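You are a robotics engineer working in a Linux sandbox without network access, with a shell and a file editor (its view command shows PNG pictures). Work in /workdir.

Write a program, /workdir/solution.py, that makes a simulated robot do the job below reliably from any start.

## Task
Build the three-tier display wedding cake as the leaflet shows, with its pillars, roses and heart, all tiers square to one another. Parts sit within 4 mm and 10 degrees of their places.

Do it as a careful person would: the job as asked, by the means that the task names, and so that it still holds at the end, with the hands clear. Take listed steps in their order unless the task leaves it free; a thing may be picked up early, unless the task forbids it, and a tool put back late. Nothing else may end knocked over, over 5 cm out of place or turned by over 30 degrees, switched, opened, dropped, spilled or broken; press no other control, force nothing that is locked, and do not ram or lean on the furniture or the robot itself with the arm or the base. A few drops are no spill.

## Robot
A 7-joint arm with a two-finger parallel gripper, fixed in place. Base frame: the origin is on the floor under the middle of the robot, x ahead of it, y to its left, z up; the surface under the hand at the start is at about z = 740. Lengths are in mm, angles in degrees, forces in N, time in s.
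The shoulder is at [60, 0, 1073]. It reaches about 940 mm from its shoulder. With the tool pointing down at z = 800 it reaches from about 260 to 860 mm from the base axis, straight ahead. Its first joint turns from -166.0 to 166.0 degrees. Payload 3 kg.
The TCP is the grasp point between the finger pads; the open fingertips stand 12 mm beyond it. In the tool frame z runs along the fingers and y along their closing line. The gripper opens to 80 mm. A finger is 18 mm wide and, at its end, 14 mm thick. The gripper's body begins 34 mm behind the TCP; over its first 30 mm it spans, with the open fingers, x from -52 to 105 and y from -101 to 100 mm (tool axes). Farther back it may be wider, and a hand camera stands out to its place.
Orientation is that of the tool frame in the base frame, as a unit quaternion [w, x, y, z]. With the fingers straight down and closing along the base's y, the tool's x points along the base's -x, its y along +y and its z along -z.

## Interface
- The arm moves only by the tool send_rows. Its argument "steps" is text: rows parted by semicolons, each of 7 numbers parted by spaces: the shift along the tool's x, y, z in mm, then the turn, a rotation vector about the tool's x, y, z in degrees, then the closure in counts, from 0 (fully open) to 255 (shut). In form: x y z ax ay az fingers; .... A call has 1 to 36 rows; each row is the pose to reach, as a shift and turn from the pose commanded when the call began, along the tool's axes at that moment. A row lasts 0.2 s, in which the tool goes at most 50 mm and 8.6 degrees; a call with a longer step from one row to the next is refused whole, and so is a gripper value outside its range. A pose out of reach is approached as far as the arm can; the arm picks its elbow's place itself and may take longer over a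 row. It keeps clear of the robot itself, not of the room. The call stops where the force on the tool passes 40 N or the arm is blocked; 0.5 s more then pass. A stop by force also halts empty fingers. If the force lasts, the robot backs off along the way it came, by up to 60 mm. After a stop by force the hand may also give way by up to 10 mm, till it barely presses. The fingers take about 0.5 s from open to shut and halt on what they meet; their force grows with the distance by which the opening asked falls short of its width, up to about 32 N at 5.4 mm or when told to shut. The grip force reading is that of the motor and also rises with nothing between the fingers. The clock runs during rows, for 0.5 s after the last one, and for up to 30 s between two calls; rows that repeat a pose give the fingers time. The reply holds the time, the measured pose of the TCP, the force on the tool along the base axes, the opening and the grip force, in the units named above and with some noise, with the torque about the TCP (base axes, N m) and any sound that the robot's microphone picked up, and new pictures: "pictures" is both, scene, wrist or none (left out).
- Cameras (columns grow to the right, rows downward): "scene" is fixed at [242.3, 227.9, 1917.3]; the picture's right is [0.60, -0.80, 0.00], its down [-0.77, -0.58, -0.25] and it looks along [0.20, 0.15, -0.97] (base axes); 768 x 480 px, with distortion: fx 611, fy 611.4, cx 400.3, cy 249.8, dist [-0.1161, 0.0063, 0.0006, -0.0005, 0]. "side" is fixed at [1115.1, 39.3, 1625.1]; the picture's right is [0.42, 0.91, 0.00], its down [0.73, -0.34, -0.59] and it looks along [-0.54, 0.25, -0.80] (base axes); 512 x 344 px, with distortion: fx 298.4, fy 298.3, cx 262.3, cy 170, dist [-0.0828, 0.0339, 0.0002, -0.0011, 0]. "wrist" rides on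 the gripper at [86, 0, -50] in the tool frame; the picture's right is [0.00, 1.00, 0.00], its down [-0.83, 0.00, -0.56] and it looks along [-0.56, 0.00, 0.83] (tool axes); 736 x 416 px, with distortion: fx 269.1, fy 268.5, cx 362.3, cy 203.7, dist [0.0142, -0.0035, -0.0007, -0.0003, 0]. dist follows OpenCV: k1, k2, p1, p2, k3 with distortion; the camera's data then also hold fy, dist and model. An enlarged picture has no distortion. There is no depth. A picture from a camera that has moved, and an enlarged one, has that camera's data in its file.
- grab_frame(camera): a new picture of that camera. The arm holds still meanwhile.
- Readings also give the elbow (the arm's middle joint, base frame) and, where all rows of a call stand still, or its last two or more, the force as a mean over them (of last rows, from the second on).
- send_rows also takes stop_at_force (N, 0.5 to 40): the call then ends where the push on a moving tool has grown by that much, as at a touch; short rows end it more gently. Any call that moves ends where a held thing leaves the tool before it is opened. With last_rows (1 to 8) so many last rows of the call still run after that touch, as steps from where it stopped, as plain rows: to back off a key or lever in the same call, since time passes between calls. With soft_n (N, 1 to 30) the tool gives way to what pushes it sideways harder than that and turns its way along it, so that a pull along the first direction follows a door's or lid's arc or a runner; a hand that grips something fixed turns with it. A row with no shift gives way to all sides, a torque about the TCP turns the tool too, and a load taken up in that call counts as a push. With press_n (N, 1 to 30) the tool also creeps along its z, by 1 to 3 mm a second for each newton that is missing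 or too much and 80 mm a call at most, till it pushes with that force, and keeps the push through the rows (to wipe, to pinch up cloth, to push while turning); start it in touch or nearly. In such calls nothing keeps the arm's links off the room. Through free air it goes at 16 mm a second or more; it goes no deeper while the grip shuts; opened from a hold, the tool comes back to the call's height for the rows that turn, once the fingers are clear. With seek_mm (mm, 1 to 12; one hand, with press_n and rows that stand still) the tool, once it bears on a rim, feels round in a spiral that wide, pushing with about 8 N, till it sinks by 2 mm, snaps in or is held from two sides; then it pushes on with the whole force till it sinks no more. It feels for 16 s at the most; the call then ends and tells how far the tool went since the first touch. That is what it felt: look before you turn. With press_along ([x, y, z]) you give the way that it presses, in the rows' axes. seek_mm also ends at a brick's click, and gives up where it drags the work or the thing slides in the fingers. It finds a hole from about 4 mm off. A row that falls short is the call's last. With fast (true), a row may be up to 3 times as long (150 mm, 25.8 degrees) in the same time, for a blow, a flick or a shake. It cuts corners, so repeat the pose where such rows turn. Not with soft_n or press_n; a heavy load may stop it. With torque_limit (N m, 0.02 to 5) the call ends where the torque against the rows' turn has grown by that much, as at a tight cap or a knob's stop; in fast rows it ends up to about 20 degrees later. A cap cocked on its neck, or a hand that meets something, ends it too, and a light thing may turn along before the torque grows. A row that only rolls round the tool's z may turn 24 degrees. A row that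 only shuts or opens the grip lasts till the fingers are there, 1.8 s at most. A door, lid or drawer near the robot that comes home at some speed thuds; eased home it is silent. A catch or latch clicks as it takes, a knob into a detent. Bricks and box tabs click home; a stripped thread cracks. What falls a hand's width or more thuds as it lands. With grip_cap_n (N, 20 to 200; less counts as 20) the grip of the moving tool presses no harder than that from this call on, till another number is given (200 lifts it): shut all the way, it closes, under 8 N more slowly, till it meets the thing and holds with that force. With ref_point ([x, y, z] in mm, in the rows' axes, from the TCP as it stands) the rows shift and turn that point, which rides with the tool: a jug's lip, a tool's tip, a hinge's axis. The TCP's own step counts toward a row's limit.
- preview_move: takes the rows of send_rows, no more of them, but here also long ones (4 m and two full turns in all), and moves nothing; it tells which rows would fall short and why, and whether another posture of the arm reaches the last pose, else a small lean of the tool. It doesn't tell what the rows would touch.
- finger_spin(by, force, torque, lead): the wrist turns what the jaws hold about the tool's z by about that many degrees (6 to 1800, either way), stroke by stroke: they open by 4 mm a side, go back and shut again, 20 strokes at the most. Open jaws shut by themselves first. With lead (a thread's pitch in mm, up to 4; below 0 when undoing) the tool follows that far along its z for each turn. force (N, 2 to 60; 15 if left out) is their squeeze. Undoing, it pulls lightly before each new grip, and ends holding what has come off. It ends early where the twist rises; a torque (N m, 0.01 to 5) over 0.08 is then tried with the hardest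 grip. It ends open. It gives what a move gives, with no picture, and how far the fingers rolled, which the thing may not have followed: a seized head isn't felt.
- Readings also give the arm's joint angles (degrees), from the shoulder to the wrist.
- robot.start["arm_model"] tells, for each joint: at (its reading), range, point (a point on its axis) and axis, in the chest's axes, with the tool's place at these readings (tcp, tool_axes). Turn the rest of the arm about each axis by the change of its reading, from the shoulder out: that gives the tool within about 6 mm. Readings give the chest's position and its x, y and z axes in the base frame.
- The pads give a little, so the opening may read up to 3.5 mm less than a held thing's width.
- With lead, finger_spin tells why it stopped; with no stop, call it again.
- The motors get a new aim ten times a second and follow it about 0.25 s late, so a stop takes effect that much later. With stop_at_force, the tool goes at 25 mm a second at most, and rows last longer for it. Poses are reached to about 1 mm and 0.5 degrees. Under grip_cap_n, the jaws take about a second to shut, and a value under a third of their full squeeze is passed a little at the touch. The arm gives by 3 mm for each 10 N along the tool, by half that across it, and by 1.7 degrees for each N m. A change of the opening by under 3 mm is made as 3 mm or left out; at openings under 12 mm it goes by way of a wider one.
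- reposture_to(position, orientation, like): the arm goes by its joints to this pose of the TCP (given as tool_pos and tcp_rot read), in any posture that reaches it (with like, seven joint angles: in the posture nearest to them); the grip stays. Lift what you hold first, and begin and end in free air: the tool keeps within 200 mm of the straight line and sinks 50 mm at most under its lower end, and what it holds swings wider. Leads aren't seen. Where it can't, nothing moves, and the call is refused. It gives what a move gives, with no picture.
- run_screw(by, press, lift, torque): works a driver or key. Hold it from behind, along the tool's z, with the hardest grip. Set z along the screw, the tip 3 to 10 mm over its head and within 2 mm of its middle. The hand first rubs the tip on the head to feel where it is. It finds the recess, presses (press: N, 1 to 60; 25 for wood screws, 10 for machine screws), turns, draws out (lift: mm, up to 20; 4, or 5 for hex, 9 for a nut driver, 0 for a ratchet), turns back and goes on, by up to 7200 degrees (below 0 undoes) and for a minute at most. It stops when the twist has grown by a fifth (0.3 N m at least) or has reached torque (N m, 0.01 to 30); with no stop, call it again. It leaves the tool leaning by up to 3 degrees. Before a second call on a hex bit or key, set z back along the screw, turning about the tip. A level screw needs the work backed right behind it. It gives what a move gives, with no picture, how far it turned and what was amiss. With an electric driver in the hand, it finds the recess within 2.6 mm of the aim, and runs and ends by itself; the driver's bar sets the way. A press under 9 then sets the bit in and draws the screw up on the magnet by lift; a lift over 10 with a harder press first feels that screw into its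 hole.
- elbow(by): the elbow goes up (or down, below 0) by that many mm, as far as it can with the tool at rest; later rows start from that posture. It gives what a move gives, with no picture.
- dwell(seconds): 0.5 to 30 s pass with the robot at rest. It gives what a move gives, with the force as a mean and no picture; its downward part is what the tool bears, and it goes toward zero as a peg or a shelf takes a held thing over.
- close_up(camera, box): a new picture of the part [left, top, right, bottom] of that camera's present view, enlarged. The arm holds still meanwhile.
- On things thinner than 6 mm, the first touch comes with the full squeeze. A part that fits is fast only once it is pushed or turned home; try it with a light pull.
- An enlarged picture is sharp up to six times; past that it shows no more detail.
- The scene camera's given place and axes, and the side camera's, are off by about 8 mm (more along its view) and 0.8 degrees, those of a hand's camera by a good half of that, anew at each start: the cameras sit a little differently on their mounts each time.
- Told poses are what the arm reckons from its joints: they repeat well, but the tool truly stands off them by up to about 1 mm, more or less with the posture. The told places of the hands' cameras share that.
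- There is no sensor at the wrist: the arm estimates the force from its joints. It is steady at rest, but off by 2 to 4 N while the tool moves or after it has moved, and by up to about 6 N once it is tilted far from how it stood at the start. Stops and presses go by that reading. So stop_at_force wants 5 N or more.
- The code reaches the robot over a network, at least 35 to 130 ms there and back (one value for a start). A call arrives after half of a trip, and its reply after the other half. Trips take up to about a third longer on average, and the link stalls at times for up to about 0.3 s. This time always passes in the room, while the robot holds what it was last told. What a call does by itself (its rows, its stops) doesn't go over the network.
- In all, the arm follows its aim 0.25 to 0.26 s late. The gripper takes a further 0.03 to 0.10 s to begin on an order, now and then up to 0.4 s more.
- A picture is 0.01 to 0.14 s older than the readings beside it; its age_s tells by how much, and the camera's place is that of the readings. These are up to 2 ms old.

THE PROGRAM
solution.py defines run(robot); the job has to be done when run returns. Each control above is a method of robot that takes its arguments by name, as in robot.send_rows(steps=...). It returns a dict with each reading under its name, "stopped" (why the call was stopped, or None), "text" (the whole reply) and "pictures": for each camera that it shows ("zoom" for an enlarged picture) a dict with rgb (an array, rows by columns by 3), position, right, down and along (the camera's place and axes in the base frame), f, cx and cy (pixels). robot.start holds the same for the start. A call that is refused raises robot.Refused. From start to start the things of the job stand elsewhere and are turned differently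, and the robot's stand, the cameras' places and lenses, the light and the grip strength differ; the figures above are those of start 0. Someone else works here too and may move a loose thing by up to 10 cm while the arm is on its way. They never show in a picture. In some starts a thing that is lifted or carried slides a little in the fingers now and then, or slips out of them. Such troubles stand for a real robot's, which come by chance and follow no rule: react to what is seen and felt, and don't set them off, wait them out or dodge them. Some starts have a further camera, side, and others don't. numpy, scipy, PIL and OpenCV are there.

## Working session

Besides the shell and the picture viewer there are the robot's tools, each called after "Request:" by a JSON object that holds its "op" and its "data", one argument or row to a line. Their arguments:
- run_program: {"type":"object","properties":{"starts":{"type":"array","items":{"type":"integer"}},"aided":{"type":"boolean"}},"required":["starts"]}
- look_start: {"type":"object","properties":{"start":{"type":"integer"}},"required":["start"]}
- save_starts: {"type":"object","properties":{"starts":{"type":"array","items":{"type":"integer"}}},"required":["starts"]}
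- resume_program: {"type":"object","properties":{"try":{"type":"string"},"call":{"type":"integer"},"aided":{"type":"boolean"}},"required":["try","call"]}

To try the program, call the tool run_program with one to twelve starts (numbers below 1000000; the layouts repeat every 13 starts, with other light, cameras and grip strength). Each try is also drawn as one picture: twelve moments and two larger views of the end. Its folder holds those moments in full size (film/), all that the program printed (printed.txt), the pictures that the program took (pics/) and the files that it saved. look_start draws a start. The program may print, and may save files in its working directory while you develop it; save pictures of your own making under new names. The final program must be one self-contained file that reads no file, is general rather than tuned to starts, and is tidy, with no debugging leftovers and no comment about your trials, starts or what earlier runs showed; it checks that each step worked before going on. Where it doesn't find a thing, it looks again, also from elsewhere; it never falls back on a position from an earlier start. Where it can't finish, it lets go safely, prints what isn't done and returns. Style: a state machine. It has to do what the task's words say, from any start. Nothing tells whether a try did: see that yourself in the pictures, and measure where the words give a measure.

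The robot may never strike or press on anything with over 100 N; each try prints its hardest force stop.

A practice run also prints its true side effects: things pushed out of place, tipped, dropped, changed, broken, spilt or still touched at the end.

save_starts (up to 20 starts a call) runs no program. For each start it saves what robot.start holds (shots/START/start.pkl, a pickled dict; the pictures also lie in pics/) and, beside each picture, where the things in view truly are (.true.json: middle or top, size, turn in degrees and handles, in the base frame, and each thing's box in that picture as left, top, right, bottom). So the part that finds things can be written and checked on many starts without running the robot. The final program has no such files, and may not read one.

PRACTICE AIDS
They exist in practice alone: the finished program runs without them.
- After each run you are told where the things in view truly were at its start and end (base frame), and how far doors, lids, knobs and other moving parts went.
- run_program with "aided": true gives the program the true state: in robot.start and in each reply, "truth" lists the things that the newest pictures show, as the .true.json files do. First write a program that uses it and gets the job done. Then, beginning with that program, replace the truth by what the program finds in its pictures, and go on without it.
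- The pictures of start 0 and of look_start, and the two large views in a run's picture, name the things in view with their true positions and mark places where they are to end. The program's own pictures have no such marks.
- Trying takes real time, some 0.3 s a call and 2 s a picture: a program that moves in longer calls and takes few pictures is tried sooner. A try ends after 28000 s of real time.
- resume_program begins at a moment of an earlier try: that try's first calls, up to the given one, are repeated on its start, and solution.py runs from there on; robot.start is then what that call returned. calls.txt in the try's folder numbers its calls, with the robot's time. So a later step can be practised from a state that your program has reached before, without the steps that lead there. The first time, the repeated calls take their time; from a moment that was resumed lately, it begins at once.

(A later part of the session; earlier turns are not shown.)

```bash
cd /workdir; cat src/c_arm.py
```

```text
# --------------------------------------------------------------------------------- arm

GRIP_FORCE = 20


class Trouble(Exception):
    """A move or a check did not go as planned."""


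def hand_pose(state):
    """The tool's pose from its position, its lean about the base's x and y, and its yaw."""
    return shift(*state[:3]) @ turn(*state[3:5]) @ turn(z=state[5]) @ DOWNWARD


def hand_state(pose):
    lean = swing(-UP, pose[:3, 2])
    return np.r_[pose[:3, 3], rotation_vector(lean)[:2], bearing((inverse(lean) @ pose @ DOWNWARD)[:3, 0])]


def lean_of(pose):
    return 180 - tilt(pose)


class Arm:
    """The robot's readings, kinematics and moves."""

    LINK_RADII = np.array([62, 58, 105, 95, 90, 95])

    def __init__(self, robot):
        self.robot, start = robot, robot.start
        model, chest = start["arm_model"], shift(*start["chest position"])
        chest[:3, :3] = np.array(start["chest axes"]).T
        self.zero, self.limits = np.array(model["at"]), np.array(model["range"])
        self.points, self.axes = transform(chest, model["point"]), unit(np.array(model["axis"]) @ chest[:3, :3].T)
        self.tool = shift(*model["tcp"])
        self.tool[:3, :3] = Rotation.from_matrix(np.array(model["tool_axes"]).T).as_matrix()
        self.tool = chest @ self.tool
        self.closure = 0
        self.read(start)

    def read(self, reply):
        w, x, y, z = reply["tcp_rot"]
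        self.pose = shift(*reply["tool_pos"])
        self.pose[:3, :3] = Rotation.from_quat([x, y, z, w]).as_matrix()
        self.joints, self.opening = np.array(reply["joint angles"]), reply["gripper_width"]
        self.force = np.array(reply["ft_force"])

    def frames(self, joints):
        """The tool's pose, and a point and the direction of each joint's axis."""
        pose, points, axes = np.eye(4), [], []
        for point, axis, angle in zip(self.points, self.axes, joints - self.zero):
            points.append(transform(pose, point))
            axes.append(pose[:3, :3] @ axis)
            step = turn(*axis * angle)
            step[:3, 3] = point - step[:3, :3] @ point
            pose = pose @ step
        return pose @ self.tool, np.array(points), np.array(axes)

    def solve(self, joints, goal, rounds, margin, raise_elbow=0.0):
        """The joints at the goal, reached by least motion; None if out of reach or near a limit."""
        for _ in range(rounds):
            pose, points, axes = self.frames(joints)
            error = np.r_[(goal - pose)[:3, 3] / 300, cv2.Rodrigues(goal[:3, :3] @ pose[:3, :3].T)[0][:, 0]]
            if length(error) < 0.003:
                free = np.minimum(joints - self.limits[:, 0], self.limits[:, 1] - joints)
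                return joints if free.min() > margin and joints[3] > 22 + margin else None
            slopes = np.vstack([np.cross(axes, pose[:3, 3] - points).T / 300, axes.T])
            undo = slopes.T @ np.linalg.inv(slopes @ slopes.T + 1e-4 * np.eye(6))
            wish = -raise_elbow * joints[2] * np.eye(7)[2]
            step = np.degrees(undo @ error) + wish - undo @ slopes @ wish
            joints = joints + step * min(1, 20 / abs(step).max())
        return None

    def posture(self, goal):
        """The joints at the goal with the elbow up, or None."""
        heading, (low, high) = bearing(goal[:3, 3]), self.limits[6]
        roll = (heading - hand_state(goal)[5] - (low + high) / 2 + 180) % 360 + (low + high) / 2 - 180
        return self.solve(np.array([heading, 10, 0, 115, 0, 55, roll]), goal, 20, 14, 1.0)

    def link_clearances(self, postures, things):
        """For each posture, how far the wrist, the forearm and the elbow stay from the things."""
        centres = []
        for joints in postures:
            pose, points, _ = self.frames(joints)
            centres += [*transform(pose, [(0, 0, -200), (0, 0, -245)]), *np.linspace(points[5], points[3], 4)]
        gaps = np.min([thing.distance(np.array(centres)) for thing in things], 0)
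        return (gaps.reshape(len(postures), -1) - self.LINK_RADII).min(1)

    def route(self, goal, things, skin):
        """Legs of closely spaced poses that lead to the goal, as low as they clear the things."""
        start, end = hand_state(self.pose), hand_state(goal)
        goal_joints = self.posture(goal)
        if goal_joints is None:
            return None
        rolled = (goal_joints - self.joints) @ [1, 0, 0, 0, 0, 0, -1]
        end[5] += 360 * round((start[5] + rolled - end[5]) / 360)
        ends = np.minimum(clearances([self.pose, goal], skin, things, 15), 15) - 1.5
        top = max(start[2], end[2])
        detours = [[]]
        for height in top + np.array([0, 35, 75, 130, 200]):
            first, last = np.r_[start[:2], height, start[3:]], np.r_[end[:2], height, end[3:]]
            middle = (first[:3] + last[:3]) / 2
            inner = np.r_[unit(unit(middle[:2]) + unit(things[0].middle[:2])) * 480, height]
            detours += [[first, *via, last] for via in (
                [], [np.r_[middle, start[3:]]], [np.r_[middle, end[3:]]],
                [np.r_[inner, 0, 0, start[5]], np.r_[inner, 0, 0, end[5]]])]
        for detour in detours:
            corners = [start, *detour, end]
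            legs = [np.linspace(a, b, 3 * int(np.ceil(max(length((b - a)[:3]) / 39, (length((b - a)[3:5])
                    + abs(b - a)[5]) / 7.8, 1e-3))) + 1)[1:] for a, b in zip(corners, corners[1:])
                    if abs(b - a).max() > 0 or not detour]
            states = np.vstack([start, *legs])
            run = np.cumsum(length(np.diff(states, axis=0) * [1, 1, 0, 2, 2, 2]))
            wanted = np.minimum(np.minimum(ends[0] + 0.1 * run, ends[1] + 0.1 * (run[-1] - run)), 14)
            poses = [hand_pose(state) for state in states[1:]]
            if (clearances(poses, skin, things, 15) >= wanted).all() and self.can_follow(poses[2::3], things):
                return [[hand_pose(state) for state in leg[2::3]] for leg in legs]
        return None

    def can_follow(self, poses, things):
        postures = [self.joints]
        for pose in poses:
            postures.append(self.solve(postures[-1], pose, 6, 3))
            if postures[-1] is None:
                return False
        gaps = self.link_clearances(postures, things)
        return gaps.min() >= min(8, gaps[0] - 3)

    def follow(self, poses, **options):
        """Goes through the poses, a row each.  False if the robot stopped on the way."""
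        for first in range(0, len(poses), 36):
            steps = [inverse(self.pose) @ pose for pose in poses[first:first + 36]]
            rows = [" ".join(f"{value:.2f}" for value in (*step[:3, 3], *rotation_vector(step))) + f" {self.closure}"
                    for step in steps]
            reply = self.robot.send_rows(steps=";".join(rows), **options)
            self.read(reply)
            if reply["stopped"]:
                return False
        return True

    def glide(self, goal, step=25.0, rest=1, **options):
        """Goes straight to the goal, in rows of that many mm."""
        way, spin = (goal - self.pose)[:3, 3], rotation_vector(goal @ inverse(self.pose))
        count = int(max(length(way) / step, length(spin) / min(step, 7))) + 1
        shares = np.minimum(np.arange(1, count + rest + 1) / count, 1)
        return self.follow([placed(turn(*spin * share) @ self.pose, self.pose[:3, 3] + way * share)
                            for share in shares], **options)

    def rise(self, height, step=25.0, **options):
        return self.glide(shift(z=height) @ self.pose, step, **options)

    def settle(self, goal):
        """Corrects the pose till the tool stands at the goal."""
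        for _ in range(4):
            miss = inverse(self.pose) @ goal
            if length(miss[:3, 3]) < 0.35 and length(rotation_vector(miss)) < 0.3:
                break
            if not self.glide(goal, 8):
                raise Trouble("the arm was stopped")

    def travel(self, goal, things, skin):
        """Goes to the goal round the things."""
        if abs(self.joints[2]) > 15:
            self.read(self.robot.elbow(by=200))
        legs = self.route(goal, things, skin)
        if legs is None:
            raise Trouble("no free way for the arm")
        if not self.follow([pose for leg in legs for pose in leg + leg[-1:]] + [goal]):
            raise Trouble("the arm was stopped on its way")

    def open_to(self, width):
        self.closure = int(np.clip(round(255 * (1 - width / 80)), 0, 255))
        self.follow([self.pose] * 4, grip_cap_n=GRIP_FORCE)
```

```bash
cd /workdir; cat src/d_bench.py
```

```text
# ---------------------------------------------------------------------- the workbench

TABLE_HEIGHT = 740

# How far a fit may stray in x, y, z and in the turns about them.
STANDING = (4, 4, 0.15, 0.03, 0.03, 3)
SEATED = (2, 2, 0.7, 0.7, 0.7, 3)
RESTING = (4, 4, 3, 1, 1, 3)
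LOOSE = (3, 3, 3, 6, 6, 6)
IN_PLACE = (1, 1, 0.3, 0.1, 0.1, 0.5)
OVERVIEWS = [(-170, 0), (-100, 60), (-250, -60), (60, 0)]   # depth on the table, and the hand's yaw


def nearest_quarter(pose, reference):
    """Of the four poses that a square thing looks alike in, the one nearest to the reference."""
    return min((pose @ turn(z=yaw) for yaw in QUARTERS), key=lambda p: angle_between(p[:3, 0], reference[:3, 0]))


class Bench:
    """What is known of the table and the things on it, and the looking that keeps it true."""

    def __init__(self, robot, arm):
        self.robot, self.arm = robot, arm
        self.wide = View(robot.start["pictures"]["wrist"])
        self.mount = inverse(arm.pose) @ self.wide.told     # the camera in the tool frame
        self.mount_error, self.offset = np.eye(4), np.zeros(3)
        self.things, self.seats, self.table_tint = [], [], None

    @property
    def calibrated(self):
        return self.table_tint is not None

    def all(self, kind):
        return [thing for thing in self.things if thing.kind is kind]

    def one(self, kind):
        return self.all(kind)[0]

    def without(self, *things):
        return [thing for thing in self.things if thing not in things]

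    def free_seats(self, kind):
        """The empty seats for a kind; those on the cake count once their holder is built in."""
        return [seat for seat in self.seats if seat.kind is kind and all(t.seat is not seat for t in self.things)
                and (seat.holder.seat or not seat.holder.kind.grips)]

    def move(self, thing, pose):
        """Notes a thing's new pose; what is seated on it goes along."""
        for other in self.things:
            if other.seat and other.seat.holder is thing:
                self.move(other, pose @ inverse(thing.pose) @ other.pose)
        thing.pose = pose

    def seat_of(self, thing):
        """The seat that the thing is home in, if any."""
        for seat in [thing.seat] * bool(thing.seat) + self.free_seats(thing.kind):
            miss = inverse(seat.pose) @ thing.pose
            rough = any(colour in ROUGHNESS for colour in thing.kind.colours)
            askew = seat.on_cake and thing.kind.square and abs((bearing(miss[:3, 0]) + 45) % 90 - 45) > 5
            if length(miss[:3, 3]) < (2.6 + 0.7 * rough if seat.on_cake else 4.5) and tilt(miss) < 5 + 5 * rough and not askew:
                return seat
        return None

    def surface(self, cell, things):
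        """A grid over the table, laid on top of the things."""
        grid = level_grid(self.one(TABLE).pose, TABLE_SIZE, cell)
        for thing in things:
            for solid in thing.kind.body if thing.kind not in (TABLE, WALLS) else []:
                corners = transform(thing.pose, solid.corners)
                mask = np.zeros(grid.shape[:2], np.uint8)
                cells = (transform(inverse(self.one(TABLE).pose), corners)[:, :2] + np.array(TABLE_SIZE) / 2) / cell
                cv2.fillConvexPoly(mask, cv2.convexHull(np.int32(np.round(cells))), 1)
                grid[..., 2] = np.maximum(grid[..., 2], mask * corners[:, 2].max())
        return grid

    # ---- taking pictures

    def corrected(self, view):
        view.pose = shift(*-self.offset) @ view.told @ self.mount_error
        return view

    def picture(self, points=None):
        """A picture from the hand, enlarged on the points if any are given."""
        hand = Thing(fingers(round(self.arm.opening)), self.arm.pose)
        if points is not None:
            pixels = self.wide.project(points, self.arm.pose @ self.mount @ self.mount_error)
            size = self.wide.size
            half = np.clip((np.ptp(pixels, axis=0) / size).max(), 1 / 6, 1) * size / 2
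            middle = np.clip((pixels.min(0) + pixels.max(0)) / 2, half, size - half)
            if half[0] < 0.45 * size[0]:
                frame = [int(round(value)) for value in (*(middle - half), *(middle + half))]
                return self.corrected(View(self.robot.close_up(camera="wrist", box=frame)["pictures"]["zoom"], hand))
        return self.corrected(View(self.robot.grab_frame(camera="wrist")["pictures"]["wrist"], hand))

    def close_up(self, thing, spare=10):
        """A picture enlarged on the thing and that many mm round it."""
        return self.picture((thing.corners[::5, None] + lattice(spare, spare)).reshape(-1, 3))

    def look_round(self, thing, count=3):
        """Close pictures of a thing from several sides."""
        views = []
        for yaw, slant in ((0, 30), (-60, 0), (60, 0))[:count]:
            self.face(thing.middle, 160 + 0.7 * thing.kind.radius, yaw, slant, [thing], views)
            views.append(self.close_up(thing, 25))
        return views

    def travel(self, goal, load=None):
        """Goes to the goal; load is the thing in the hand, with its pose in the tool frame."""
        skin = hand_skin(self.arm.opening)
        if load is not None:
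            skin = np.vstack([skin, transform(load.pose, load.kind.skin)])
        self.arm.travel(goal, self.things, skin)

    def face(self, target, distance, yaw=0, slant=25, ignore=(), taken=()):
        """Points the camera at the target, as near to the yaw (from straight out) and the slant
        as reach, room and a clear sight allow, and from another side than the views taken."""
        options = []
        probes = target + np.vstack([np.eye(3), -np.eye(3)[:2]]) * 10
        for option_yaw in range(-90, 181, 30):
            for option_slant in (-15, 0, 15, 30):
                pose = turn(z=bearing(target) + option_yaw) @ DOWNWARD @ turn(y=option_slant)
                camera = pose @ self.mount
                for extra in (0, 70):
                    eye = target - camera[:3, 2] * (distance + extra)
                    alike = sum(angle_between(eye - target, view.eye - target) < 22 for view in taken)
                    options.append((abs(option_yaw - yaw) / 45 + abs(option_slant - slant) / 15 + extra / 50 + 4 * alike,
                                    placed(pose, eye - camera[:3, 3]), eye))
        gaps = clearances([option[1] for option in options], hand_skin(80), self.things, 30)
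        options = sorted((option for option, gap in zip(options, gaps) if gap > 25), key=lambda option: option[0])
        others, best = self.without(*ignore), (np.inf, None)
        for cost, pose, eye in options:
            if cost >= best[0]:
                break
            joints = self.arm.posture(pose)
            if joints is not None and self.arm.link_clearances([joints], self.things)[0] > 25:
                cost += 8 * hidden_from(eye, probes, others).mean()
                best = min(best, (cost, pose), key=lambda option: option[0])
        if best[1] is None:
            raise Trouble("no place to look from")
        self.travel(best[1])

    # ---- the first survey

    def find_table(self):
        for camera in ("scene", "side", "scene"):
            if camera in self.robot.start["pictures"]:
                view = View(self.robot.grab_frame(camera=camera)["pictures"][camera])
                area = shift(*self.arm.pose[:2, 3], TABLE_HEIGHT)
                pose, _ = find_level(TABLE, [view], area, (2400, 2400), 8, np.arange(0, 180, 1.5))
                pose, share = fit(Thing(TABLE, pose), [view], [], (20, 20, 1, 0.05, 0.05, 2), (25, 15, 8))
                if share > 0.5:
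                    pose = pose if pose[:3, 1] @ pose[:3, 3] > 0 else pose @ turn(z=180)
                    self.things = [Thing(TABLE, pose), Thing(WALLS, pose)]
                    return
        raise Trouble("the table was not found")

    def take_overviews(self, depth, yaw):
        views = []
        spots = [transform(self.one(TABLE).pose, (x, depth, 0)) for x in (-340, 0, 340)]
        for spot in sorted(spots, key=lambda spot: length(spot - min(spots[::2], key=lambda end: length(
                end - self.arm.pose[:3, 3])))):
            self.face(spot, 430, yaw, 20, self.things)
            views.append(self.picture())
        return views

    def calibrate(self, cake):
        """Finds how the camera truly sits on the hand, from the bottom tier seen from many sides."""
        views, poses = [], []
        marks = np.array([(x, y, 74.0) for x, y in corners_at(69) + sides_at(72)])
        for yaw, slant, distance in ((0, 30, 230), (-75, 15, 230), (0, -15, 260), (75, 15, 210), (150, 0, 240)):
            self.face(transform(cake.pose, (0, 0, 74)), distance, yaw, slant, [cake])
            self.arm.follow([self.arm.pose] * 2)
            views.append(self.picture(transform(cake.pose, marks * (1.6, 1.6, 1))))
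            poses.append(self.arm.pose)
        system = np.vstack([np.hstack([pose[:3, :3], np.eye(3)]) for pose in poses])
        solution = np.linalg.lstsq(system, np.concatenate([view.told[:3, 3] - pose[:3, 3]
                                                           for view, pose in zip(views, poses)]), rcond=None)[0]
        self.mount, self.offset = placed(self.mount, solution[:3]), solution[3:]
        for rough in (True, False, False):
            seen = []
            for view in map(self.corrected, views):
                pose = max((find_level(cake.kind, [view], cake.pose @ shift(z=height), (300, 300), 1.5, np.arange(-6, 7, 2))
                            for height in range(-18, 19, 6)), key=lambda found: found[1])[0] if rough else cake.pose
                pose, share = fit(Thing(cake.kind, pose), [view], [], (6, 6, 10, 2, 2, 2),
                                  (6, 4, 2, 1) if rough else (1.5, 0.8))
                if share > 0.4:
                    seen.append((view, view.project(transform(pose, marks))))
            if len(seen) < 3:
                raise Trouble("the bottom tier was not seen well enough")

            def unpack(values):
                return (shift(*values[:3]) @ turn(z=values[3]) @ placed(cake.pose, 0),
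                        shift(*values[4:7]) @ turn(*values[7:]))

            def misses(values):
                pose, error = unpack(values)
                points = transform(pose, marks)
                return np.concatenate([((view.project(points, shift(*-self.offset) @ view.told @ error) - pixels)
                                        / view.pixels_per_mm(points)[:, None]).ravel() for view, pixels in seen])

            result = least_squares(misses, np.r_[cake.pose[:3, 3], np.zeros(7)], loss="soft_l1", f_scale=0.3)
            cake.pose, self.mount_error = unpack(result.x)
        if np.median(abs(result.fun)) > 0.8:
            raise Trouble("the camera could not be calibrated")
        self.things[:2] = [Thing(thing.kind, placed(thing.pose, np.r_[thing.pose[:2, 3], cake.pose[2, 3]]))
                           for thing in self.things[:2]]

    def start_survey(self):
        """Finds the table and the bottom tier and calibrates the camera.  Gives the overviews."""
        self.find_table()
        for depth, yaw in OVERVIEWS:
            views = self.take_overviews(depth, yaw)
            pose, score = find_level(BOTTOM_TIER, views, self.one(TABLE).pose, TABLE_SIZE, 3, np.arange(-45, 45, 3))
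            if score > 0.3:
                break
        else:
            raise Trouble("the bottom tier was not found")
        self.things.append(Thing(BOTTOM_TIER, pose))
        self.calibrate(self.things[-1])
        views = [self.corrected(view) for view in views] + self.take_overviews(*OVERVIEWS[1])
        pose, _ = fit(self.one(TABLE), views, [], (15, 15, 0.01, 0.001, 0.001, 2), (20, 12, 6))
        self.one(TABLE).pose = self.one(WALLS).pose = pose
        grid = level_grid(pose, np.array(TABLE_SIZE) - 60, 10)
        self.table_tint = np.median(np.vstack([image[counts] for image, counts in
                                               (view.flatten(grid) for view in views)]), 0)[1:]
        return views

    # ---- finding things

    def sight(self, thing, views, spread, reaches=(3, 1.5, 0.8)):
        """Fits a thing near its pose.  Gives whether it is there (None if it doesn't show) and its pose."""
        others = self.without(thing)
        pose, share = fit(thing, views, others, spread, reaches)
        if np.isnan(share):
            return None, pose
        if share > 0.42 and thing.kind.colours not in ((), ("white",)):
            return bool(match(thing.kind, views, others, self.table_tint, [pose], np.zeros((1, 3)))[0, 0] > 0.2), pose
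        return share > 0.42, pose

    def confirm(self, thing, views, spread, reaches=(3, 1.5, 0.8)):
        """As sight, but notes the pose of a thing that is there."""
        there, pose = self.sight(thing, views, spread, reaches)
        if there:
            self.move(thing, pose)
        return there

    def find_large(self, kind, views):
        """Looks for a thing that stands level on the table, or for a part on the mat or something higher."""
        table, known = self.one(TABLE).pose, self.all(kind)
        turns = np.arange(-60, 60, 2) if kind is LEAFLET else np.arange(-45, 45, 3)
        for heights in ((8, 0), (74, 32)) if kind.grips else ((0,),):
            pose, score = max((find_level(kind, views, table @ shift(z=height), (1200, 720), 2.5, turns)
                               for height in heights), key=lambda found: found[1])
            pose, share = fit(Thing(kind, pose), views, self.without(*known),
                              RESTING if kind.grips else STANDING, (6, 3, 1.5))
            if score > 0.2 and share > 0.42:
                if known:
                    self.move(known[0], nearest_quarter(pose, known[0].pose) if kind.square else pose)
                else:
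                    self.things.append(Thing(kind, pose))
                return True
        return False

    def read_rack(self):
        """Measures the rack and finds which way round it stands, from what is in it.  Gives the views."""
        rack = self.one(RACK)
        views = self.look_round(rack)
        self.confirm(rack, views, STANDING, (12, 6, 3, 1.5))

        def support(pose):
            return np.nansum([fit(Thing(kind, pose @ shift(*point)), views, [rack], SEATED, (3, 1.5))[1]
                              for kind, point in RACK_HOLES if kind.colours == ("white",)])

        if all(seat.on_cake for seat in self.seats):
            rack.pose = max((rack.pose @ turn(z=yaw) for yaw in QUARTERS), key=support)
            self.seats += [Seat(kind, rack, point) for kind, point in RACK_HOLES]
        return views

    def find_seated(self, kind, views):
        for seat in self.free_seats(kind):
            for yaw in range(0, 180, 20) if kind.square else [0]:
                thing = Thing(kind, seat.pose @ turn(z=yaw), seat)
                if self.confirm(thing, views, SEATED[:5] + (8,)) and self.seat_of(thing) is seat:
                    self.things.append(thing)
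                    break

    def spots(self, kind, views):
        """Points where a small part's colours show and no known thing accounts for them, best first."""
        cell, best, heights, table = 4, 0, 0, self.one(TABLE).pose
        ground = self.surface(cell, [thing for thing in self.things if not thing.kind.colours])
        for height in (10, 25, 42):
            grid, total, count = ground + np.float32(UP * height), 0, 0.4
            for view in views:
                image, counts = view.flatten(grid, self.things)
                behind = view.eye + (grid - view.eye) * (view.eye[2] - table[2, 3]) / (view.eye[2] - grid[..., 2:])
                counts &= (abs(transform(inverse(table), behind)[..., :2]) < np.array(TABLE_SIZE) / 2 - 8).all(-1)
                like = np.max([likeness(image[..., 1:] - self.table_tint, colour) for colour in kind.colours], 0)
                total = total + cv2.GaussianBlur(np.float32(counts & (like > 0.2)), (0, 0), 1.7)
                count = count + cv2.GaussianBlur(np.float32(counts), (0, 0), 1.7)
            heights = np.where(total / count > best, height, heights)
            best = np.maximum(best, total / count)
        for thing in self.things:
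            if thing.kind is LEAFLET or thing.kind.square and not thing.kind.colours and (
                    kind.colours == ("white",) and thing.kind not in (RACK, MAT)):
                best[thing.distance(ground.reshape(-1, 3)).reshape(best.shape) < 6] = 0
        if kind is HEART:
            board = abs(ground[..., 2] - self.one(BOTTOM_TIER).pose[2, 3] - 10) < 1
            best[cv2.dilate(np.uint8(board), np.ones((5, 5))) > 0] *= 0.4
        spots = []
        while best.max() > 0.22 and len(spots) < 8:
            peak = np.unravel_index(best.argmax(), best.shape)
            spots.append(ground[peak] + UP * heights[peak])
            best[length(ground[..., :2] - spots[-1][:2]) < 28] = 0
        return spots

    def inspect(self, kind, spot):
        """Looks closely at a spot for a small part, and notes the part if it is there."""
        thing = Thing(kind, shift(*spot - kind.middle))
        views = self.look_round(thing)
        thing.pose, score, share = find_loose(kind, views, self.things, self.table_tint, spot)
        if score < 0.35 or share < 0.6 or any(length(other.middle - thing.middle) < 15
                                              for other in self.things if other.kind.colours):
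            return None
        thing.seat = self.seat_of(thing)
        self.things.append(thing)
        return thing

    def locate(self, thing):
        """Measures a thing from several sides.  If it isn't about where it was, it is forgotten."""
        views = self.look_round(thing)
        if not thing.kind.colours:
            there = self.confirm(thing, views, RESTING, (6, 3, 1.5, 0.8))
        else:
            there, pose = self.sight(thing, views, LOOSE)
            if not there or fit(Thing(thing.kind, pose), views, self.without(thing), LOOSE, (0.8,))[1] < 0.75:
                found, score, share = find_loose(thing.kind, views, self.without(thing), self.table_tint, thing.middle)
                if score > 0.35 and share > 0.6:
                    there, pose = True, found
            thing.pose = pose
        if there:
            thing.seat = self.seat_of(thing)
        else:
            self.things.remove(thing)
        return bool(there)

    def check_holder(self, seat, views, held):
        """Measures what a held part is about to go into, as far as the part leaves it in sight."""
        holder = seat.holder
        pose, share = fit(holder, views, [*self.without(holder), held], (2, 2, 0.3, 0.1, 0.1, 0.7))
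        if share > 0.42:
            self.move(holder, pose)
        elif share < 0.2 and held.kind.colours:
            raise Trouble(f"the {holder.kind.name} has moved")

    def take_stock(self, views, wanted):
        """Checks all known things in the views, and looks for those of the wanted kinds that are missing."""
        for kind in (BOTTOM_TIER, LEAFLET, RACK, MAT, LARGE_PLATE, MIDDLE_TIER, SMALL_PLATE, TOP_TIER):
            known = self.all(kind)
            if known and (known[0].seat or self.sight(known[0], views, IN_PLACE)[0] is not False):
                continue
            if not self.find_large(kind, views) and kind.grips:
                self.things = self.without(*known)
        views = views + self.read_rack() if self.all(RACK) else views
        for kind, holder, points in STEPS:
            for thing in self.all(holder):
                if not any(seat.kind is kind and seat.holder is thing for seat in self.seats):
                    self.seats = [seat for seat in self.seats if seat.kind is not kind or not seat.on_cake]
                    self.seats += [Seat(kind, thing, point) for point in points]
        small = [(kind, len(points)) for kind, _, points in STEPS if kind.colours and kind in wanted]
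        self.things = self.without(*[thing for thing in self.things if thing.kind.colours and not thing.built_in
                                     and self.sight(thing, views, SEATED)[0] is False])
        for kind, count in small:
            if len(self.all(kind)) < count:
                self.find_seated(kind, views)
        for kind, count in small:
            for spot in self.spots(kind, views)[:count + 3] if len(self.all(kind)) < count else []:
                if len(self.all(kind)) < count and all(thing.distance(spot[None])[0] > 5 for thing in self.all(kind)):
                    self.inspect(kind, spot)
```

```bash
cd /workdir; cat src/e_plan.py
```

```text
# ---------------------------------------------------------------------------- planning

SPARE_OPENING = 11      # how much wider than the part the fingers come and go
MOST_LEAN = 60
HOVER = 55              # height over the grasp for the last look


@dataclass
class Choice:
    """A pose of the tool with what it costs; for setting down, also the part's pose and its seat."""
    cost: float
    tool: np.ndarray
    grip: Grip = None
    part: np.ndarray = None
    seat: Seat = None
    rest: tuple = None      # off a seat: the free spot, and the yaw and tilt that the part comes to rest with
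    floor: float = None     # and that spot's height


def level_roll(pose):
    """The pose of a round part, rolled about its axis till its y is level."""
    return pose @ turn(z=-np.degrees(np.arctan2(-pose[2, 1], pose[2, 0])) if tilt(pose) % 180 > 0.01 else 0)


class Planner:
    """Chooses how to take a part and where to put it.  A part that can't go straight to the cake
    goes by way of a hole in the rack, or is laid down where it can be taken better."""

    def __init__(self, bench, thing, margin=1.3):
        self.bench, self.arm, self.kind, self.margin = bench, bench.arm, thing.kind, margin
        self.others = bench.without(thing)
        self.seats = bench.free_seats(thing.kind) + [thing.seat] * bool(thing.seat)
        self.placings, self.outlooks = {}, {}

    def rank(self, choices, grip, own=()):
        """Those choices that leave the hand room, by their cost with that of crowding and leaning."""
        choices = [choice for choice in choices if lean_of(choice.tool) < MOST_LEAN]
        if not choices:
            return []
        tools = np.array([choice.tool for choice in choices])
        tips = clearances(tools, fingers(round(grip.width + SPARE_OPENING)).skin, self.others, 4)
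        palm, free = np.zeros(len(choices)), tips > self.margin
        if free.any():
            palm[free] = clearances(tools[free], PALM.skin, [*self.others, *own], 14)
        ranked = []
        for choice, tip_gap, palm_gap in zip(choices, tips, palm):
            if palm_gap > self.margin:
                twist = angle_between(-choice.tool[:2, 0], choice.tool[:2, 3])
                choice.cost += 4 / tip_gap - 1 + 0.7 * (14 / palm_gap - 1) + lean_of(choice.tool) / 45 + twist / 250
                ranked.append(choice)
        return sorted(ranked, key=lambda choice: choice.cost)

    def reachable(self, tool):
        """Whether the arm gets there, straight down from the hover."""
        postures = [self.arm.posture(shift(z=height) @ tool) for height in (0, HOVER)]
        return (all(joints is not None for joints in postures)
                and self.arm.link_clearances(postures, self.others).min() > 10
                and clearances([shift(z=height) @ tool for height in (15, 30, HOVER)], PALM.skin, self.others, 2).min() > 1)

    def picks(self, pose):
        """The ways to grasp the part where it is, best first."""
        pose, ranked = pose if self.kind.square else level_roll(pose), []
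        for grip in self.kind.grips:
            choices = []
            for roll in grip.rolls:
                straight = pose @ shift(*grip.point) @ turn(x=90 * grip.by_ends) @ turn(z=roll) @ DOWNWARD
                if grip.by_ends and abs(straight[2, 1]) < 0.45:
                    straight = placed(swing(straight[:3, 1], straight[:3, 1] * (1, 1, 0)) @ straight, straight[:3, 3])
                for slant in np.arange(-180, 180, 5) if abs(straight[2, 1]) < 0.36 else []:
                    tool = straight @ turn(y=slant)
                    for rise in (0, 3, 6, 9, 11) if abs(slant) <= grip.most_slant and tool[2, 2] < -0.5 else []:
                        if rise <= grip.most_rise and abs(rise * tool[2, 0]) < 8.1 and abs(rise * tool[2, 2]) < 9.1:
                            cost = rise / 7 + 4 * abs(tool[2, 1]) + 3 * grip.by_ends
                            choices.append(Choice(cost, shift(z=rise) @ tool, grip, pose))
            ranked += self.rank(choices, grip, [Thing(self.kind, pose)])
        return sorted(ranked, key=lambda choice: choice.cost)

    def seatings(self, hold, grip, rack):
        """The ways to put the part, held so, into a seat."""
        choices = []
        slant = np.degrees(np.arctan2(hold[0, 2], -hold[2, 2]))
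        for seat in self.seats if angle_between(hold[:3, 2], -UP) < MOST_LEAN else []:
            if seat.on_cake or rack:
                for yaw in QUARTERS if self.kind.square else range(0, 360, 15):
                    part = seat.pose @ turn(z=yaw)
                    if self.kind is HEART and abs(part[:3, 1] @ self.bench.one(TABLE).pose[:3, 1]) < 0.7:
                        continue
                    cost = abs(slant - grip.best_slant) / 30 + (0 if seat.on_cake else 5)
                    choices.append(Choice(cost, part @ inverse(hold), grip, part, seat))
        return self.rank(choices, grip)

    @cached_property
    def free_spots(self):
        """Level places off the cake with room for the part, the handiest first."""
        grid = self.bench.surface(10, self.others)
        kernel = cv2.getStructuringElement(cv2.MORPH_ELLIPSE, (2 * int(self.kind.radius / 10 + 1.5) + 1,) * 2)
        level = cv2.morphologyEx(np.pad(grid[..., 2], 1), cv2.MORPH_GRADIENT, kernel)[1:-1, 1:-1] < 1.5
        level &= grid[..., 2] < self.bench.one(TABLE).pose[2, 3] + 9
        room = cv2.distanceTransform(np.pad(np.uint8(level), 1), cv2.DIST_L2, 3)[1:-1, 1:-1]
        points, room = grid[level], room[level]
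        spots = []
        for point in points[np.argsort(abs(length(points[:, :2]) - 560) - 40 * np.minimum(room, 5))]:
            if len(spots) < 8 and all(length(point - spot) > 70 for spot in spots):
                spots.append(point)
        return spots

    def resting(self, index, yaw, rest, lean=0.0):
        """The part's pose on a free spot, leaning that much from how it comes to rest."""
        roll = 90 if self.kind is HEART else 0
        pose = turn(z=yaw) @ turn(y=rest + lean) @ turn(z=roll) @ shift(*-self.kind.middle)
        return shift(*self.free_spots[index] - UP * transform(pose, self.kind.corners)[:, 2].min()) @ pose

    def layings(self, hold, grip, rests):
        """The ways to lay the part, held so, on a free spot; each with how it comes to rest."""
        choices = []
        for index, rest, yaw in product(range(len(self.free_spots)), rests, range(0, 360, 30)):
            for lean in (0, 8, -8, 16) if 0 < rest < 180 else (0,):
                part = self.resting(index, yaw, rest, lean)
                if self.kind.square:
                    parts = [part, part @ turn(z=180)]
                else:
                    down = transform(inverse(placed(part, 0)), -UP)
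                    parts = [part @ turn(z=bearing(down) - bearing(hold[2, :3])) if rest < 180 else part]
                choices += [Choice(abs(lean) / 6 + index / 8, part @ inverse(hold), grip, part, None,
                                   (index, yaw * (rest < 180), rest), self.free_spots[index][2]) for part in parts]
        return self.rank(choices, grip)

    def placing(self, hold, grip, layings, rack=True):
        """The best way to put down the part, held so, that gets it into a seat after so many
        layings; or None."""
        if not self.kind.square:
            hold = hold @ turn(z=bearing(hold[2, :3] if grip.by_ends else hold[1, :3]))
        key = (grip, layings, rack, *np.round(hold[:3].ravel() * np.tile([25, 25, 25, 0.7], 3)))
        if key not in self.placings:
            found = []
            for choice in self.layings(hold, grip, self.kind.rests[:layings]) if layings else self.seatings(hold, grip, rack):
                if len(found) > 3 * layings or found and choice.cost > found[0].cost:
                    break
                if self.outlook(choice, layings) < np.inf and self.reachable(choice.tool):
                    choice.cost += self.outlook(choice, layings) / 2
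                    found.append(choice)
            self.placings[key] = min(found, key=lambda choice: choice.cost, default=None)
        return self.placings[key]

    def outlook(self, choice, layings):
        """What it costs to go on from where the choice leaves the part."""
        if layings and (choice.rest, layings) not in self.outlooks:
            self.outlooks[choice.rest, layings] = self.search(self.resting(*choice.rest), layings - 1)[0]
        return self.outlooks[choice.rest, layings] if layings else 0

    def search(self, pose, layings, rack=True):
        """The cost of the best grasp of the part at this pose, and that grasp."""
        best, holds = (np.inf, None), set()
        for pick in self.picks(pose):
            if pick.cost >= best[0]:
                break
            hold = inverse(pick.tool) @ pick.part
            key = (pick.grip, *np.round(hold[:3, 2] * 25), *np.round(hold[:3, 3] * 0.7))
            if key in holds or not (layings or angle_between(hold[:3, 2], -UP) < MOST_LEAN):
                continue
            if self.reachable(pick.tool):
                holds.add(key)
                placing = self.placing(hold, pick.grip, layings, rack)
                if placing and pick.cost + placing.cost < best[0]:
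                    best = pick.cost + placing.cost, pick
        return best

    def best_pick(self, thing):
        """The grasp that gets the part to the cake with the fewest layings; or None."""
        for layings in range(len(self.kind.rests) + 1):
            pick = self.search(thing.pose, layings, thing.seat is None and tilt(thing.pose) > 20)[1]
            if pick:
                return pick
        return None

    def best_placing(self, hold, grip, aside):
        """Where to put the held part; if it is to go aside, then anywhere off the cake.  Or None."""
        self.seats, seats = [seat for seat in self.seats if not (aside and seat.on_cake)], self.seats
        placing, self.seats = self.placing(hold, grip, 0), seats
        for layings in range(1, len(self.kind.rests) + 1):
            placing = placing or self.placing(hold, grip, layings)
        return placing or next((choice for choice in self.layings(hold, grip, self.kind.rests)
                                if self.reachable(choice.tool)), None)
```

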